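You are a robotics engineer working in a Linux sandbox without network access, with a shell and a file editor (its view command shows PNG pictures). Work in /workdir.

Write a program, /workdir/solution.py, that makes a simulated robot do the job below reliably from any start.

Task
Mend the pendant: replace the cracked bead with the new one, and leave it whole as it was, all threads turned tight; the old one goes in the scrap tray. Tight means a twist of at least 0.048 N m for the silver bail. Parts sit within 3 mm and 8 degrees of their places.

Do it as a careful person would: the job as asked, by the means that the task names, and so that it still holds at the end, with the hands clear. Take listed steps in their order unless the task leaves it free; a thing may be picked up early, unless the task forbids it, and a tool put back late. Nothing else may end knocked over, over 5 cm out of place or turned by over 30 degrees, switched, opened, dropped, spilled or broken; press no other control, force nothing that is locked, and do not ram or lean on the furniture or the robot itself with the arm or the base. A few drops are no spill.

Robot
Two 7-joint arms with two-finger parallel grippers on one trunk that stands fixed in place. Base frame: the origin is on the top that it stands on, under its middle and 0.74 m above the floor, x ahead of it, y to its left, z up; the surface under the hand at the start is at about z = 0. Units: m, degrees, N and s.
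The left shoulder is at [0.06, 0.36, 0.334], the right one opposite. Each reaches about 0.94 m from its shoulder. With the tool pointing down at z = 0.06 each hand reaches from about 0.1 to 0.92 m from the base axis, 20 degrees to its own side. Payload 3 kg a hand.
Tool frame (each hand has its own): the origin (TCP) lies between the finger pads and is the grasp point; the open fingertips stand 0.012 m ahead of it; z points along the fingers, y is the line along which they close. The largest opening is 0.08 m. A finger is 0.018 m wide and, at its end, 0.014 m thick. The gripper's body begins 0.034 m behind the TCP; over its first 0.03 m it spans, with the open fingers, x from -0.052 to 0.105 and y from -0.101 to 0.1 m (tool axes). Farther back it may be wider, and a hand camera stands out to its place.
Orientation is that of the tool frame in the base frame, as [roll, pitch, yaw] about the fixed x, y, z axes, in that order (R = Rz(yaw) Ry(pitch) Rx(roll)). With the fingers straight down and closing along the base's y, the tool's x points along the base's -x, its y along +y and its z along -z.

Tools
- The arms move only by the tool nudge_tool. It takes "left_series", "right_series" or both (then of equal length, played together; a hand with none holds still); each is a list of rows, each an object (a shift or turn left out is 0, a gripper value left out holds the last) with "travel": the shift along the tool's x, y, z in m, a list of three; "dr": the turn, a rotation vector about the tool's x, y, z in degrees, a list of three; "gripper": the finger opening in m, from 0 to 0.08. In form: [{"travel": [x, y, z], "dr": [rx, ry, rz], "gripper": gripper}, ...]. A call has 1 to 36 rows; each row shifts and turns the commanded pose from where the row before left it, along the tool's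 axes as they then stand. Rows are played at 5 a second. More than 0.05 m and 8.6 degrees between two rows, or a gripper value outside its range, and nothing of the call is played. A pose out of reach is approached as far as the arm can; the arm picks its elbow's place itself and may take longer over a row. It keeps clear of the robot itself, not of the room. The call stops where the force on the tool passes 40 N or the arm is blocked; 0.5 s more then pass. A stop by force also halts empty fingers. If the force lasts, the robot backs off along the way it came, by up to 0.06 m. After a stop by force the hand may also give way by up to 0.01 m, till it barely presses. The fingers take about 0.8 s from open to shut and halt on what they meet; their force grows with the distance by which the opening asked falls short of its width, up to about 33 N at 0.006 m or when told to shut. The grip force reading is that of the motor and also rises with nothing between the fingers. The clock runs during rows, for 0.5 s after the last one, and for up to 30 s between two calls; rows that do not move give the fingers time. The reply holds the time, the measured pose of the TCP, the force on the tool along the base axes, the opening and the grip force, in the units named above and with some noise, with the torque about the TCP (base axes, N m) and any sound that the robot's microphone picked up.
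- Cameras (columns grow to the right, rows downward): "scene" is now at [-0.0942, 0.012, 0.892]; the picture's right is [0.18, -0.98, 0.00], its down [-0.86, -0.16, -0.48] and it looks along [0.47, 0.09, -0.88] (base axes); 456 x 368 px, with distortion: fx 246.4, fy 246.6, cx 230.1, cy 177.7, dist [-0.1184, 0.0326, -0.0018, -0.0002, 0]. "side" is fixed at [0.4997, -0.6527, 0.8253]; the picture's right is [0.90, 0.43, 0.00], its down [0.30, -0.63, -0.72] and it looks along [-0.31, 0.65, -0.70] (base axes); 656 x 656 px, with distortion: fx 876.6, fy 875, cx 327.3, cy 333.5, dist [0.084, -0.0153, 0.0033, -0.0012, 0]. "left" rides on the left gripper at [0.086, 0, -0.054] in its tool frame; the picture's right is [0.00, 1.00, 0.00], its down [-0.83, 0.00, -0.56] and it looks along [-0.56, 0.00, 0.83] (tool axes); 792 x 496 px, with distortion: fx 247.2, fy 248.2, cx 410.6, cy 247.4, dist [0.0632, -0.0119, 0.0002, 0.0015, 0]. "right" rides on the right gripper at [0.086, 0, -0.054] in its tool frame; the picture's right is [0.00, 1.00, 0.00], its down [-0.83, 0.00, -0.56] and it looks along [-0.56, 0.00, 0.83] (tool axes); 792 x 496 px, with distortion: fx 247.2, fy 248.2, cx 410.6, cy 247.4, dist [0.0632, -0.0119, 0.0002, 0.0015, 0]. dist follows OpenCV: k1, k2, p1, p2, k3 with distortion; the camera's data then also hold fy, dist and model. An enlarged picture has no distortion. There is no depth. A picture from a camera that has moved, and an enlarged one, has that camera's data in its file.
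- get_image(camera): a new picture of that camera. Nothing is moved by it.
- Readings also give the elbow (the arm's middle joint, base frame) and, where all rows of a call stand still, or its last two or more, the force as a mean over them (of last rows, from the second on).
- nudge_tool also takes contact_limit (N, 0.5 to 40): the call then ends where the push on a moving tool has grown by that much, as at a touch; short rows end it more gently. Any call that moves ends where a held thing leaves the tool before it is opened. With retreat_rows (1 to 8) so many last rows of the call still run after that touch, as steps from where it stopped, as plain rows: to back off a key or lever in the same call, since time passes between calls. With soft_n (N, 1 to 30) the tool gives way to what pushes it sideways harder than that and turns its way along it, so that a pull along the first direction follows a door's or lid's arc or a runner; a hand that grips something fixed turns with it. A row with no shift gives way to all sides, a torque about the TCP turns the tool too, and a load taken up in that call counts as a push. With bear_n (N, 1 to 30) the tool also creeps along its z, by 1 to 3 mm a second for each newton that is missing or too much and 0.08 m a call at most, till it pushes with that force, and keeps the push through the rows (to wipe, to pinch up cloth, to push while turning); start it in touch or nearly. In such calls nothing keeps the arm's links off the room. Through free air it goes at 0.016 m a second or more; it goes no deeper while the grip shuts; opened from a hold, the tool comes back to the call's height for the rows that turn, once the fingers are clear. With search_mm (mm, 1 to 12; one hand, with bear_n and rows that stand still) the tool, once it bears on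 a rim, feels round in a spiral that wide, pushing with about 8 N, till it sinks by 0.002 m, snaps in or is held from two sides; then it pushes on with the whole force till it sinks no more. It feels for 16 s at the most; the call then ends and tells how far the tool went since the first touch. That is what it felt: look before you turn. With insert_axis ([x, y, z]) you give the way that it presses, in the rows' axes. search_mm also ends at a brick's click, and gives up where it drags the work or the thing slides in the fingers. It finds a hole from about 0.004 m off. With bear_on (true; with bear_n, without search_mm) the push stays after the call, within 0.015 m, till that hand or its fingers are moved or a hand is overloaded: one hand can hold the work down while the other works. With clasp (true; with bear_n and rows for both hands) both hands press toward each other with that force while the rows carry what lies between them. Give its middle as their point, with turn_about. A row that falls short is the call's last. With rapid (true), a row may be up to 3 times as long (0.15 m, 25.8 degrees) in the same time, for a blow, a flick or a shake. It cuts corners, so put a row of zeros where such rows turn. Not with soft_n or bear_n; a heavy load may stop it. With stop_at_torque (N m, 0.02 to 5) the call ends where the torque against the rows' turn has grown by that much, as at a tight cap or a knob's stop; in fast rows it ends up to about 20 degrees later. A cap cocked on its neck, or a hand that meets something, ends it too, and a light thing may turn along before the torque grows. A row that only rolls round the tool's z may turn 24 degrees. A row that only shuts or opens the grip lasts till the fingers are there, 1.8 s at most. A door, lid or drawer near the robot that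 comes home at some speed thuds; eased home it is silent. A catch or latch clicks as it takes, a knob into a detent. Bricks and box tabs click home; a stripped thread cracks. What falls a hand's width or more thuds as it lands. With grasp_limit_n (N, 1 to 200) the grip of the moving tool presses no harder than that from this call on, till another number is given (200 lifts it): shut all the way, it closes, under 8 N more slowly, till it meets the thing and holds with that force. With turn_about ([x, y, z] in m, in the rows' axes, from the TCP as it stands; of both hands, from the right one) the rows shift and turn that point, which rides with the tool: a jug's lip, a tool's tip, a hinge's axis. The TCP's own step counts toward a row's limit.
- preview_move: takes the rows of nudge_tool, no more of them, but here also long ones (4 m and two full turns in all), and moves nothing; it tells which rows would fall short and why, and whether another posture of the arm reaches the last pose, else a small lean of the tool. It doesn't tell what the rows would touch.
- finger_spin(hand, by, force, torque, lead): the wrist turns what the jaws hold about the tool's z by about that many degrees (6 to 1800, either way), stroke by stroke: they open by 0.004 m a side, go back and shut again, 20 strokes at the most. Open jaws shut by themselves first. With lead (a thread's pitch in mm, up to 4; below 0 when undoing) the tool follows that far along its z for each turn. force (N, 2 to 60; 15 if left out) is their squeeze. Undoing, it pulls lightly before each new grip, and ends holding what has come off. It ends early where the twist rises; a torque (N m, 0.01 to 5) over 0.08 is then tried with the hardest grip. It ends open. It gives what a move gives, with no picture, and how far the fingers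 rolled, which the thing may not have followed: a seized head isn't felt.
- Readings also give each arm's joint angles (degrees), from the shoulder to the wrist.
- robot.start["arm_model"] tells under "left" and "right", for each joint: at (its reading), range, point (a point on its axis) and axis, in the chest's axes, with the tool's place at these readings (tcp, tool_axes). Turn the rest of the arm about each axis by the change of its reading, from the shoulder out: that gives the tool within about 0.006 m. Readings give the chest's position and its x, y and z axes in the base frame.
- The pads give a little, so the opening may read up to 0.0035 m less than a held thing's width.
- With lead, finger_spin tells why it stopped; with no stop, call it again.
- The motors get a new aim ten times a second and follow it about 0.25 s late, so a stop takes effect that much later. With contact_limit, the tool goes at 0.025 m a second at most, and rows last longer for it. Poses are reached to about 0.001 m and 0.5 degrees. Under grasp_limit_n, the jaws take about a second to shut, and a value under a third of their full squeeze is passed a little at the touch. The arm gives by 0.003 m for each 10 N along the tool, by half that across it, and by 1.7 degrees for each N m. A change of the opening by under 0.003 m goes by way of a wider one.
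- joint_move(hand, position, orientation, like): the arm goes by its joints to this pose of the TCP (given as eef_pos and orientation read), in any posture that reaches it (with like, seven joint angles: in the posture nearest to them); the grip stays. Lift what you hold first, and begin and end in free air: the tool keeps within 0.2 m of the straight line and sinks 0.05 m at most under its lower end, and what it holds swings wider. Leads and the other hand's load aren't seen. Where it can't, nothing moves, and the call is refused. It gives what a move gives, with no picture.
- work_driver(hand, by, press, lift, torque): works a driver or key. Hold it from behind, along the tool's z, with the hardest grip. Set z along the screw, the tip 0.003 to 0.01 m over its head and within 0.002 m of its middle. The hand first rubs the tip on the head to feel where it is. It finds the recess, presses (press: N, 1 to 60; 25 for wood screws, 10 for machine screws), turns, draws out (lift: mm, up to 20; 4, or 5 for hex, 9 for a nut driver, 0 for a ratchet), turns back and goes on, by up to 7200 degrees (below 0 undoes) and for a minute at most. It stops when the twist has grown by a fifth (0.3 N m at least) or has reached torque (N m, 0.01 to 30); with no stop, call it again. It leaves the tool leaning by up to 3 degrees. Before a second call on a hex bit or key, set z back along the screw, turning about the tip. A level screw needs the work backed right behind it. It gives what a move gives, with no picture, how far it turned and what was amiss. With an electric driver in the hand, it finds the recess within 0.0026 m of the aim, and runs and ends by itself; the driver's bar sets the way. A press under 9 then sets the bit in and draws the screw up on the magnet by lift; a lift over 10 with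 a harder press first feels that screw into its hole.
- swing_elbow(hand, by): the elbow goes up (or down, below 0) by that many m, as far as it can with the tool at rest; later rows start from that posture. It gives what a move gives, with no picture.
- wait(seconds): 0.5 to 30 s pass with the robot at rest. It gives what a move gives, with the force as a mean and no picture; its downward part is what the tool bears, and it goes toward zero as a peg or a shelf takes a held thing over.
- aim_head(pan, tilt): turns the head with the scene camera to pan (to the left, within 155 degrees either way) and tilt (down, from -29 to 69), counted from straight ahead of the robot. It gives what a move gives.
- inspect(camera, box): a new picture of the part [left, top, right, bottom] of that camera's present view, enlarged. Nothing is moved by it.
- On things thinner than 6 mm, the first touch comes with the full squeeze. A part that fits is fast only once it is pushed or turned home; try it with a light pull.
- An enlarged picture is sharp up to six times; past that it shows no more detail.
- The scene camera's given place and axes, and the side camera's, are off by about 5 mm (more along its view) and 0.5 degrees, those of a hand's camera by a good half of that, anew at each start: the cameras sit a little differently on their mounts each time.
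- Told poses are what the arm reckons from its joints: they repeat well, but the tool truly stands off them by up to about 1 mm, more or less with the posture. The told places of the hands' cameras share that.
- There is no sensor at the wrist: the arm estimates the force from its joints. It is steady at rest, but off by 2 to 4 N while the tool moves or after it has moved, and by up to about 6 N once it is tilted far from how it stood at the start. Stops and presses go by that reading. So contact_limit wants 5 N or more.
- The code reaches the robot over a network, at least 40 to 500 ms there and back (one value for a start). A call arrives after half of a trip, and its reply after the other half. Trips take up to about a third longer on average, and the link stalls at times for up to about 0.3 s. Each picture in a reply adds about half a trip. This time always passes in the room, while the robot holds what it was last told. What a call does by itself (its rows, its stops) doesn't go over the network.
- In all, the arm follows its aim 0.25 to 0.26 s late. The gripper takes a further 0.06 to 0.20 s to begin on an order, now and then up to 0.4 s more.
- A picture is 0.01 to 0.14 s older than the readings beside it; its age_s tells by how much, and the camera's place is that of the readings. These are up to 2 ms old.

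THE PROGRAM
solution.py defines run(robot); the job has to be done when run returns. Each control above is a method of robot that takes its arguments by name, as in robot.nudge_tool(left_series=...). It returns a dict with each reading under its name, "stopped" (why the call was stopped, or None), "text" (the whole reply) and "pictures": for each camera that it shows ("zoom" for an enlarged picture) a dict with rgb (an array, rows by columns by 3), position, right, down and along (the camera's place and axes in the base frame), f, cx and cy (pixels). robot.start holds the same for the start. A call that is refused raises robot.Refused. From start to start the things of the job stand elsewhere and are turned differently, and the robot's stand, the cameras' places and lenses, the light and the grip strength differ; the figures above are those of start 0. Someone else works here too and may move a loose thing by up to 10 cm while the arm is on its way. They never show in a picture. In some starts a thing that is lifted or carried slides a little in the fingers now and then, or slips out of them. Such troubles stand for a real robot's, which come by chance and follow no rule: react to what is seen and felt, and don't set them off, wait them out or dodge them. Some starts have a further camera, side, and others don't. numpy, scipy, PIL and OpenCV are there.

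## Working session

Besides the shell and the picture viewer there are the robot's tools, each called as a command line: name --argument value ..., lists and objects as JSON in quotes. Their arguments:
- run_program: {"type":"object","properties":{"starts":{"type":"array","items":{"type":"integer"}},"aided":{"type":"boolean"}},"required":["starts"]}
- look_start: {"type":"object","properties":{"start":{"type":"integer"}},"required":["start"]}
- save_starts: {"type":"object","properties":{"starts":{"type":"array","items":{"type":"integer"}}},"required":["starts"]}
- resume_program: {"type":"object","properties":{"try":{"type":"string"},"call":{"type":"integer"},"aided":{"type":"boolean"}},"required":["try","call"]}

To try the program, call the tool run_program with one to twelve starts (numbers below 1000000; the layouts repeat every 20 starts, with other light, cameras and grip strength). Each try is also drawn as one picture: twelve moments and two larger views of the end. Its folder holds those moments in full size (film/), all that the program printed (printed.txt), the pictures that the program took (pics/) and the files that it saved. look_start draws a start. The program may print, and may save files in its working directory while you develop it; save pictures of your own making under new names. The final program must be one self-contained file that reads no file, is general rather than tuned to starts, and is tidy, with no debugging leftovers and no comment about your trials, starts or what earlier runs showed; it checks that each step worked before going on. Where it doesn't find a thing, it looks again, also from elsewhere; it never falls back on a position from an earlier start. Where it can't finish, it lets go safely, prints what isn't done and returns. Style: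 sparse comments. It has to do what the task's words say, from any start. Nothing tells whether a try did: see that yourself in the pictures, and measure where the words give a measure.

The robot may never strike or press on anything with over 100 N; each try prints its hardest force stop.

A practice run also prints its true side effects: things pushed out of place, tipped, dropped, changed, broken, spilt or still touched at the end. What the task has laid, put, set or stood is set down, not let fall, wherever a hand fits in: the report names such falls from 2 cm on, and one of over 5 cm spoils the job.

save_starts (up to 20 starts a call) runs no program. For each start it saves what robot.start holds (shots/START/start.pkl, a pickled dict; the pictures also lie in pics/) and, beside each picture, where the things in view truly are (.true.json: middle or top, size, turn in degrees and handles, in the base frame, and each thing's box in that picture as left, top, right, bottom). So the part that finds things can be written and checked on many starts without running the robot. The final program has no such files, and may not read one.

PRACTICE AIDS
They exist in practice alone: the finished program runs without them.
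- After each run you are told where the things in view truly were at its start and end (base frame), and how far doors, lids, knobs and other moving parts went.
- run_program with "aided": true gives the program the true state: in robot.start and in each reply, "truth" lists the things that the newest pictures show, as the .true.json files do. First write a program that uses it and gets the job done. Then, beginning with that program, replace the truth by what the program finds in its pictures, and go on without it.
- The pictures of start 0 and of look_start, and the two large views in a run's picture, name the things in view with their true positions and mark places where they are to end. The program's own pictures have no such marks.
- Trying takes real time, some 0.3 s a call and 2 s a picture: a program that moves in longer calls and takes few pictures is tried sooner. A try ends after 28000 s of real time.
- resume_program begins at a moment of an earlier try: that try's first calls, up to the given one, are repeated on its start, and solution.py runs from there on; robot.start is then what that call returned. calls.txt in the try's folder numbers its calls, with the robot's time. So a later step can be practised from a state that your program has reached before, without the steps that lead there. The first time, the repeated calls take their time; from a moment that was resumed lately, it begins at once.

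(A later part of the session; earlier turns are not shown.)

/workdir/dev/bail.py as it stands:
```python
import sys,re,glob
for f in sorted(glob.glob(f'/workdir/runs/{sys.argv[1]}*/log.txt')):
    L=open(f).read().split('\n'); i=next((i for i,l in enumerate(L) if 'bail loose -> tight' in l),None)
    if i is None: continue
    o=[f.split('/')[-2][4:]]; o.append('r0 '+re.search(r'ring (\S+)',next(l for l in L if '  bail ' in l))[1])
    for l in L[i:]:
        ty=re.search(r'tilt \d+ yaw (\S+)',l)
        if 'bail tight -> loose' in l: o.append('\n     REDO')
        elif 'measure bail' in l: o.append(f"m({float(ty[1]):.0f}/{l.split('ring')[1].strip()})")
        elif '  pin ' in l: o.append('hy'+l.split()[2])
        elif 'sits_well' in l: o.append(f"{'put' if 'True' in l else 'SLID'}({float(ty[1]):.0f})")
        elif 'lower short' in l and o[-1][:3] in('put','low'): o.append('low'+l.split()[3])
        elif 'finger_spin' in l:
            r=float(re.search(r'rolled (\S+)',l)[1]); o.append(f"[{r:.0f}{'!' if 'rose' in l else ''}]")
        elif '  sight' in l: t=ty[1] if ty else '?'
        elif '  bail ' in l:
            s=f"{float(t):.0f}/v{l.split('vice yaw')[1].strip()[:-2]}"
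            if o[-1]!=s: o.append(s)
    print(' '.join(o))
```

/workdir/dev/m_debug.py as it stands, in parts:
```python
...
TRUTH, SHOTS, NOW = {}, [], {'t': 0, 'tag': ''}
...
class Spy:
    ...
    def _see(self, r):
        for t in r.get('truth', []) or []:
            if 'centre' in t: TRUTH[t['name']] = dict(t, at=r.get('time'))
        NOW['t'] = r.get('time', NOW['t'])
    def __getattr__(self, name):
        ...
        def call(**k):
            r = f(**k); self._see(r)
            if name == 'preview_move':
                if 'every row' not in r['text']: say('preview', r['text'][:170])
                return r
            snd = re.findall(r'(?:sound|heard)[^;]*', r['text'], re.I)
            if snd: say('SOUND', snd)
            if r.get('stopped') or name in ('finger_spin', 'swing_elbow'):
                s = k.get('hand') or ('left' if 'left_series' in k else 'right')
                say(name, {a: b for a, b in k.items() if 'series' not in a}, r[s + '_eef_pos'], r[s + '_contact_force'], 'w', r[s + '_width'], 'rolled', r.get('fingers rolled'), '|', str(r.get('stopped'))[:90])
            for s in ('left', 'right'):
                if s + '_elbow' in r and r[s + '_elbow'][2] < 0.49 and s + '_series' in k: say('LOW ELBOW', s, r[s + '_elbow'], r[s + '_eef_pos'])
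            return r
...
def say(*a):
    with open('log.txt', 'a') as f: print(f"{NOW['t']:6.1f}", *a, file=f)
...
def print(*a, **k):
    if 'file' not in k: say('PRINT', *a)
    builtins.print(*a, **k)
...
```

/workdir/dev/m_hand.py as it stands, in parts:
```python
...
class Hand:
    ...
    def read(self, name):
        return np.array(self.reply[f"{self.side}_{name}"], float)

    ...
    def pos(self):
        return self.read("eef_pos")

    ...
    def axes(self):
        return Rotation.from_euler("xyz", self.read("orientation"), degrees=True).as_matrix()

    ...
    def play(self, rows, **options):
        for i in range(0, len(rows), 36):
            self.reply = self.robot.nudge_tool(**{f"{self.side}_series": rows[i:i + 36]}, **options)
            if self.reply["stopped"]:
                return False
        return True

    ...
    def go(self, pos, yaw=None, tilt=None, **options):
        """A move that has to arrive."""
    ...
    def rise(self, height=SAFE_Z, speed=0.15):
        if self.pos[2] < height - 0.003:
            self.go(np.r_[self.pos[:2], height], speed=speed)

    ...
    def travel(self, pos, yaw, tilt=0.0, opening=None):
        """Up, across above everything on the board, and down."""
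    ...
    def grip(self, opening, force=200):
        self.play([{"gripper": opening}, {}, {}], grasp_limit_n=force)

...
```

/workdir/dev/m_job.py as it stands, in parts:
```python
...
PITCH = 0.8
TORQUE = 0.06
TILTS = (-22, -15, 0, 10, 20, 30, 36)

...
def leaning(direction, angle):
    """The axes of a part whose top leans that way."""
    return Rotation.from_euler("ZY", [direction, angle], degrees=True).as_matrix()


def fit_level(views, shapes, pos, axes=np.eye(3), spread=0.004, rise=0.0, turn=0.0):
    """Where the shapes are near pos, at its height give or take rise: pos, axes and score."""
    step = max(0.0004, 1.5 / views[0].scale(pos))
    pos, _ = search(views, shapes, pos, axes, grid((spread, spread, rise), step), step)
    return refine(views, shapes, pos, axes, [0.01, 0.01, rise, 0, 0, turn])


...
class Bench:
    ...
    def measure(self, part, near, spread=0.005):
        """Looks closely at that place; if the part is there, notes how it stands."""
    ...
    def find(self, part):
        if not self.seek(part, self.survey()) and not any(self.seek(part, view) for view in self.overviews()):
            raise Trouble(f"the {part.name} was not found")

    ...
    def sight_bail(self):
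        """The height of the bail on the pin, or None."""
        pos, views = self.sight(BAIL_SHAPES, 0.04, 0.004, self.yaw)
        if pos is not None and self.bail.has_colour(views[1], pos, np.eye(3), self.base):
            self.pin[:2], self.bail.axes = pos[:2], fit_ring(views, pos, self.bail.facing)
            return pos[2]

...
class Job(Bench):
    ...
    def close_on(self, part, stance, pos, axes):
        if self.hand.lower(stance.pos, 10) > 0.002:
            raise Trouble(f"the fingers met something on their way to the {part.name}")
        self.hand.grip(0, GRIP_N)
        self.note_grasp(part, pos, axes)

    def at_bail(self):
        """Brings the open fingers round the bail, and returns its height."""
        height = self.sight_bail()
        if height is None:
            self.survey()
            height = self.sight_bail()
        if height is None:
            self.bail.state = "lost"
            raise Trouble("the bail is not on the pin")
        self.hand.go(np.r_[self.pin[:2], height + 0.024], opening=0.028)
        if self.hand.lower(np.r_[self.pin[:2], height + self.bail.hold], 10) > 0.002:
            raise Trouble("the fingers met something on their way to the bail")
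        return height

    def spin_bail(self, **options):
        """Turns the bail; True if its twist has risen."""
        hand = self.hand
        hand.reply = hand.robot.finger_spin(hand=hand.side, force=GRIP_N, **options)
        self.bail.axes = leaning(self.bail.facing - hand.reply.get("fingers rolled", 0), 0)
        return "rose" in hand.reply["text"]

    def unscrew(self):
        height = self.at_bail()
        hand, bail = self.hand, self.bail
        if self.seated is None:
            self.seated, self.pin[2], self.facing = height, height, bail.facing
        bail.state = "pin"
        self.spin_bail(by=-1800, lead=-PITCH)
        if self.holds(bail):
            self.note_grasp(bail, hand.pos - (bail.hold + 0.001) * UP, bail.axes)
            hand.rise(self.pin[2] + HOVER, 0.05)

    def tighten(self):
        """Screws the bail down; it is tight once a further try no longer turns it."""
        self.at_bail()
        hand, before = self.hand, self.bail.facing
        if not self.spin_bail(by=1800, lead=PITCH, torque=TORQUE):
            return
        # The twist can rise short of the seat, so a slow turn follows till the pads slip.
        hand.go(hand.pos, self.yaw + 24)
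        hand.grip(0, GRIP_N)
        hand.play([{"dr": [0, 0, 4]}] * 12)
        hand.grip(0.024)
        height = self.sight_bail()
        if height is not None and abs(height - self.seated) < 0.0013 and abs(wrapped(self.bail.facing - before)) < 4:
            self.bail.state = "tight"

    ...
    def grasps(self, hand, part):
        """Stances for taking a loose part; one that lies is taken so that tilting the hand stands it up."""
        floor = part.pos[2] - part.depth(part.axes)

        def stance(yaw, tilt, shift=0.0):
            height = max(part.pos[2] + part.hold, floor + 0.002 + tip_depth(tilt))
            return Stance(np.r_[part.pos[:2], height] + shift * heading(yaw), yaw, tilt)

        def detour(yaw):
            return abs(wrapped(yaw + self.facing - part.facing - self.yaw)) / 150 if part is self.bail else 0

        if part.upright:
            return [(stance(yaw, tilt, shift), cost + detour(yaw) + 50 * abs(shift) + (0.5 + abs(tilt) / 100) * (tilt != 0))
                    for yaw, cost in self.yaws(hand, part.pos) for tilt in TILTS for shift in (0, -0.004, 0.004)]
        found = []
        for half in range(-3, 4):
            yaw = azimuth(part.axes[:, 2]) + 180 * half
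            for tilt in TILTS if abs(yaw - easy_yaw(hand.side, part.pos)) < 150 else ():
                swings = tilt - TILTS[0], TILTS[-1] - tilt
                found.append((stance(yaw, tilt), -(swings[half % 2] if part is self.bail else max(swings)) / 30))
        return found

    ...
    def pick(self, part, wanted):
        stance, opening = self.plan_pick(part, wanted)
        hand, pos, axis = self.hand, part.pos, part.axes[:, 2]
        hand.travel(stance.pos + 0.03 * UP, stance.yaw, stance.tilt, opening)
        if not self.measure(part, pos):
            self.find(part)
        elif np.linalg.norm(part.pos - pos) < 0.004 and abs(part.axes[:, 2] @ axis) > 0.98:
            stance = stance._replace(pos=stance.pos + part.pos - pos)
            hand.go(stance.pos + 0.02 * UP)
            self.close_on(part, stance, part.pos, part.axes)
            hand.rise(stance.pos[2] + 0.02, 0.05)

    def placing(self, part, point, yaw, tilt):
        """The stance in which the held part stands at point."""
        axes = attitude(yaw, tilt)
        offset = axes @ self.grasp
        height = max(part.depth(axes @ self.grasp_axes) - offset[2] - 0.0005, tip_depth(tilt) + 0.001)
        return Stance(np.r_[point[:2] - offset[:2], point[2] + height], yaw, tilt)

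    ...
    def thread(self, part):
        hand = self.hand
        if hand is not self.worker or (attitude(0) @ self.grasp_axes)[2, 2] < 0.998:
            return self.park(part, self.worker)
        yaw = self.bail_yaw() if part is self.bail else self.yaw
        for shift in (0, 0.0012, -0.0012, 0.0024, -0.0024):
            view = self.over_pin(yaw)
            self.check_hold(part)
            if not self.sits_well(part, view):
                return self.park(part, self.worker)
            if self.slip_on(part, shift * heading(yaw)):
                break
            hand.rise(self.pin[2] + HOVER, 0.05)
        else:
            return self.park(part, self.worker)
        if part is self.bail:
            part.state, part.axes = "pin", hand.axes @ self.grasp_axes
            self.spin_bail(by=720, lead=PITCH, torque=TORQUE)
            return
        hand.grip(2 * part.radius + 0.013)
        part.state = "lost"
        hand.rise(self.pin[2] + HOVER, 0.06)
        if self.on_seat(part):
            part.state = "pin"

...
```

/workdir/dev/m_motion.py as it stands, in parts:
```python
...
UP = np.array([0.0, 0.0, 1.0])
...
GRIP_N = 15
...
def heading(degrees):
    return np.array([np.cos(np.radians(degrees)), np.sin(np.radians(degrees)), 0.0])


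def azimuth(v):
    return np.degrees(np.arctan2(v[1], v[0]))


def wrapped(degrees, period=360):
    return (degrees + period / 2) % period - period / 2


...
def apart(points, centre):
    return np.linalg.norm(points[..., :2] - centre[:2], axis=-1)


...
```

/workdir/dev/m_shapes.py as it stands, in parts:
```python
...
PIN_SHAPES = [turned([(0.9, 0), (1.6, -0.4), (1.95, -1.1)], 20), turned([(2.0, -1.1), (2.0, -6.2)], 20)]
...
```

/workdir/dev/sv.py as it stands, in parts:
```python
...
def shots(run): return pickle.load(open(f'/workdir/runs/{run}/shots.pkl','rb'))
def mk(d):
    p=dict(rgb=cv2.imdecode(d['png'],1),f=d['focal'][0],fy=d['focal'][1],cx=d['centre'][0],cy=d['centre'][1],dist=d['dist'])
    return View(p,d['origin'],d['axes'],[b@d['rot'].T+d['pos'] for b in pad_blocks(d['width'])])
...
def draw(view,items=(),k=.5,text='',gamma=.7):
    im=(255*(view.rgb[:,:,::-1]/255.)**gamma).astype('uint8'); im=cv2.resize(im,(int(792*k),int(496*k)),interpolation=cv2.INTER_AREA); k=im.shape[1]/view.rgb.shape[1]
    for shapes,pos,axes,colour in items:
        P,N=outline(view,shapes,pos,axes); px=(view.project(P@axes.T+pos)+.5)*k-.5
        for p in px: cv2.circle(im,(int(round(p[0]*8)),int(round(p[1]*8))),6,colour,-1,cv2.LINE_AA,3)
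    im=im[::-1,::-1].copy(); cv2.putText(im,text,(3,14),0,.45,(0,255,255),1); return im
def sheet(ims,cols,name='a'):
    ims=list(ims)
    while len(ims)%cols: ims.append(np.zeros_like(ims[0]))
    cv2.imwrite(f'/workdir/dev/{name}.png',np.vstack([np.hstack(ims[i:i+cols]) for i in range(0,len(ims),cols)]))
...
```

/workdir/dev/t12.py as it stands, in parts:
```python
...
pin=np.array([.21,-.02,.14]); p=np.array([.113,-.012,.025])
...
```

```bash
cd /workdir/dev; python - <<'E'
from sv import *
import glob
rows=[]
for f in sorted(glob.glob('/workdir/runs/02[01]_*')):
    D=shots(f.split('/')[-1]); 
    for a,b in zip(D,D[1:]):
        if a['tag']=='bail|loose|tight' and b['tag']=='bail|held|tight' and b['width']<.016:
            hy=lambda d:azimuth(d['rot'][:,1])-90
            ra=wrapped(a['truth']['silver bail']['yaw']-hy(a),180); rb=wrapped(b['truth']['silver bail']['yaw']-hy(b),180)
            rows.append((round(ra,1),round(rb,1),round(wrapped(rb-ra,180),1),b['width'],f[-11:]))
for r in sorted(rows): print(*r)
rb=np.array([r[1] for r in rows])
for n in (8,10,12,14,16,18,20,24,32,36):
    z=np.exp(1j*np.radians(rb*n)).mean(); print(n,round(abs(z),2),round(np.degrees(np.angle(z))/n,1),end=' | ')
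E
```

```text
-74.5 -73.5 1.0 0.0141 021_start22
-72.4 -71.9 0.5 0.0139 021_start38
-67.0 -71.7 -4.7 0.014 021_start30
-62.3 -63.0 -0.7 0.014 021_start29
-61.7 -62.4 -0.7 0.0141 021_start22
-49.3 -49.0 0.3 0.014 020_start11
-48.9 -48.2 0.7 0.014 020_start16
-36.8 -36.2 0.6 0.014 /020_start1
-36.7 -35.9 0.8 0.0138 /020_start6
-36.5 -36.4 0.1 0.0138 020_start10
-36.5 -36.0 0.5 0.014 /020_start8
-36.5 -35.8 0.7 0.0138 021_start28
-36.3 -36.0 0.3 0.0141 021_start22
-35.8 -36.3 -0.5 0.0139 /020_start3
-35.4 -35.1 0.3 0.014 021_start37
-35.3 -35.6 -0.3 0.0141 /020_start9
-31.3 -33.1 -1.8 0.0139 021_start25
-28.9 -36.4 -7.5 0.014 021_start38
-27.0 -27.9 -0.9 0.0143 /020_start7
-26.4 -26.4 0.0 0.014 021_start29
-0.9 -0.6 0.3 0.0139 021_start28
-0.7 -0.3 0.4 0.0138 021_start28
0.0 0.3 0.3 0.014 020_start15
35.5 34.5 -1.0 0.014 021_start34
72.1 71.6 -0.5 0.014 020_start13
73.4 72.9 -0.5 0.0141 021_start32
74.5 73.2 -1.3 0.014 021_start30
77.0 73.0 -4.0 0.0139 021_start27
79.2 74.3 -4.9 0.0138 021_start32
80.9 80.9 -0.0 0.0143 021_start36
86.8 86.7 -0.1 0.0145 021_start24
8 0.18 11.3 | 10 0.68 1.3 | 12 0.31 -6.1 | 14 0.2 -6.8 | 16 0.2 8.5 | 18 0.15 5.7 | 20 0.54 0.4 | 24 0.31 -3.6 | 32 0.38 -3.3 | 36 0.31 3.7 | 
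```

```bash
cd /workdir/dev; cat > ed.py <<'E'
def sub(path,*pairs):
    s=open(path).read()
    for a,b in pairs:
        assert s.count(a)==1,(path,a,s.count(a))
        s=s.replace(a,b)
    open(path,'w').write(s)
def between(path,a,b):
    s=open(path).read(); i=s.index(a); return s[i:s.index(b,i)]
J='m_job.py'
E
python - <<'E'
from ed import *
sub(J,
('TORQUE = 0.06\n','TORQUE = 0.07\nFLAT = 36               # degrees between the flats of the bail\'s cap\n'),
(between(J,'    def spin_bail','    def unscrew'),
'''    def spin_bail(self, by):
        """Turns the bail, clockwise for by above 0: how far the fingers rolled, and whether the twist rose."""
        hand = self.hand
        options = {"force": 22, "lead": PITCH, "torque": TORQUE} if by > 0 else {"force": GRIP_N, "lead": -PITCH}
        hand.reply = hand.robot.finger_spin(hand=hand.side, by=by, **options)
        rolled = hand.reply.get("fingers rolled", 0)
        self.bail.axes = leaning(self.bail.facing - rolled, 0)
        return rolled, "rose" in hand.reply["text"]

'''),
('self.spin_bail(by=-1800, lead=-PITCH)','self.spin_bail(-1800)'),
('self.spin_bail(by=720, lead=PITCH, torque=TORQUE)','self.spin_bail(720)'),
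(between(J,'        if not self.spin_bail(by=1800','        height = self.sight_bail()\n        if height is not None and abs'),
'''        rolled, rose = self.spin_bail(770)
        if not rose:
            return
        if rolled > 8:
            # The twist can rise just short of the seat, so a slow turn follows till the pads slip.
            hand.go(hand.pos, self.yaw)
            hand.grip(0, GRIP_N)
            hand.play([{"dr": [0, 0, 2]}] * 8 + [{}])
            hand.grip(0.024)
'''),
(between(J,'        def detour(yaw)','        found = []'),
'''        if part.upright:
            yaws = self.yaws(hand, part.pos)
            if part is self.bail:
                # Square on two flats it does not turn in the jaws; best such that the hand need not turn far at the pin.
                square = {part.facing + FLAT * round((yaw - part.facing) / FLAT): cost for yaw, cost in yaws}
                yaws = [(yaw, cost + abs(wrapped(yaw + self.facing - part.facing - self.yaw)) / 150)
                        for yaw, cost in square.items()]
            return [(stance(yaw, tilt, shift), cost + 50 * abs(shift) + (0.5 + abs(tilt) / 100) * (tilt != 0))
                    for yaw, cost in yaws for tilt in TILTS for shift in (0, -0.004, 0.004)]
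'''),
(between(J,'        hand, pos, axis = self.hand','    def placing'),
'''        hand, pos, axes = self.hand, part.pos, part.axes
        hand.travel(stance.pos + 0.03 * UP, stance.yaw, stance.tilt, opening)
        if not self.measure(part, pos):
            self.find(part)
        elif np.linalg.norm(part.pos - pos) < 0.004 and np.abs(np.diag(axes.T @ part.axes)).min() > 0.985:
            stance = stance._replace(pos=stance.pos + part.pos - pos)
            hand.go(stance.pos + 0.02 * UP)
            self.close_on(part, stance, part.pos, axes if part.upright else part.axes)
            hand.rise(stance.pos[2] + 0.02, 0.05)

'''),
)
sub('m_debug.py',("            if r.get('stopped') or name","            if name == 'finger_spin' and TRUTH: self._see(self._r.get_image(camera=k['hand'])); say('  after spin', TRUTH['silver bail']['yaw'], 'vice', TRUTH.get('pendant vice', {}).get('yaw'))\n            if r.get('stopped') or name"))
E
cat > t16.py <<'E'
from sv import *
import glob
rows=[];ims=[]
for f in sorted(glob.glob('/workdir/runs/021_*')):
    D=shots(f.split('/')[-1]); tr=[];fa=[]
    for d in D:
        if d['point'] is None or abs(d['point'][2]-.15)>.003 or d['pos'][2]>.172: continue
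        v=mk(d); c=np.r_[d['truth']['pendant vice']['centre'][:2],.14]
        p,_,s=fit_level([v],PIN_SHAPES,c,spread=.0015); tr.append(s)
        best=0
        for a in range(0,360,60):
            q,_,s2=fit_level([v],PIN_SHAPES,p+.0055*heading(a),spread=.002)
            if apart(q,p)>.0025: best=max(best,s2)
        fa.append(best)
        if s<.53 and len(ims)<4: ims.append(draw(v,[(PIN_SHAPES,p,I3,G)],text=f'{f[-7:]} {s:.2f} {best:.2f}',k=.8))
    print(f[-7:],'true',np.round(np.percentile(tr,[0,50]),2),'false',np.round(np.percentile(fa,[50,100]),2))
sheet(ims,2)
E
python t16.py
```

```text
start22 true [0.66 0.72] false [0.44 0.47]
start24 true [0.6  0.71] false [0.45 0.5 ]
start25 true [0.54 0.61] false [0.42 0.52]
start27 true [0.6  0.72] false [0.43 0.47]
start28 true [0.67 0.74] false [0.43 0.46]
start29 true [0.42 0.61] false [0.41 0.52]
start30 true [0.6  0.68] false [0.36 0.42]
start32 true [0.63 0.7 ] false [0.41 0.45]
start34 true [0.65 0.74] false [0.43 0.53]
start36 true [0.39 0.54] false [0.36 0.39]
start37 true [0.54 0.62] false [0.39 0.46]
start38 true [0.55 0.61] false [0.42 0.57]
```

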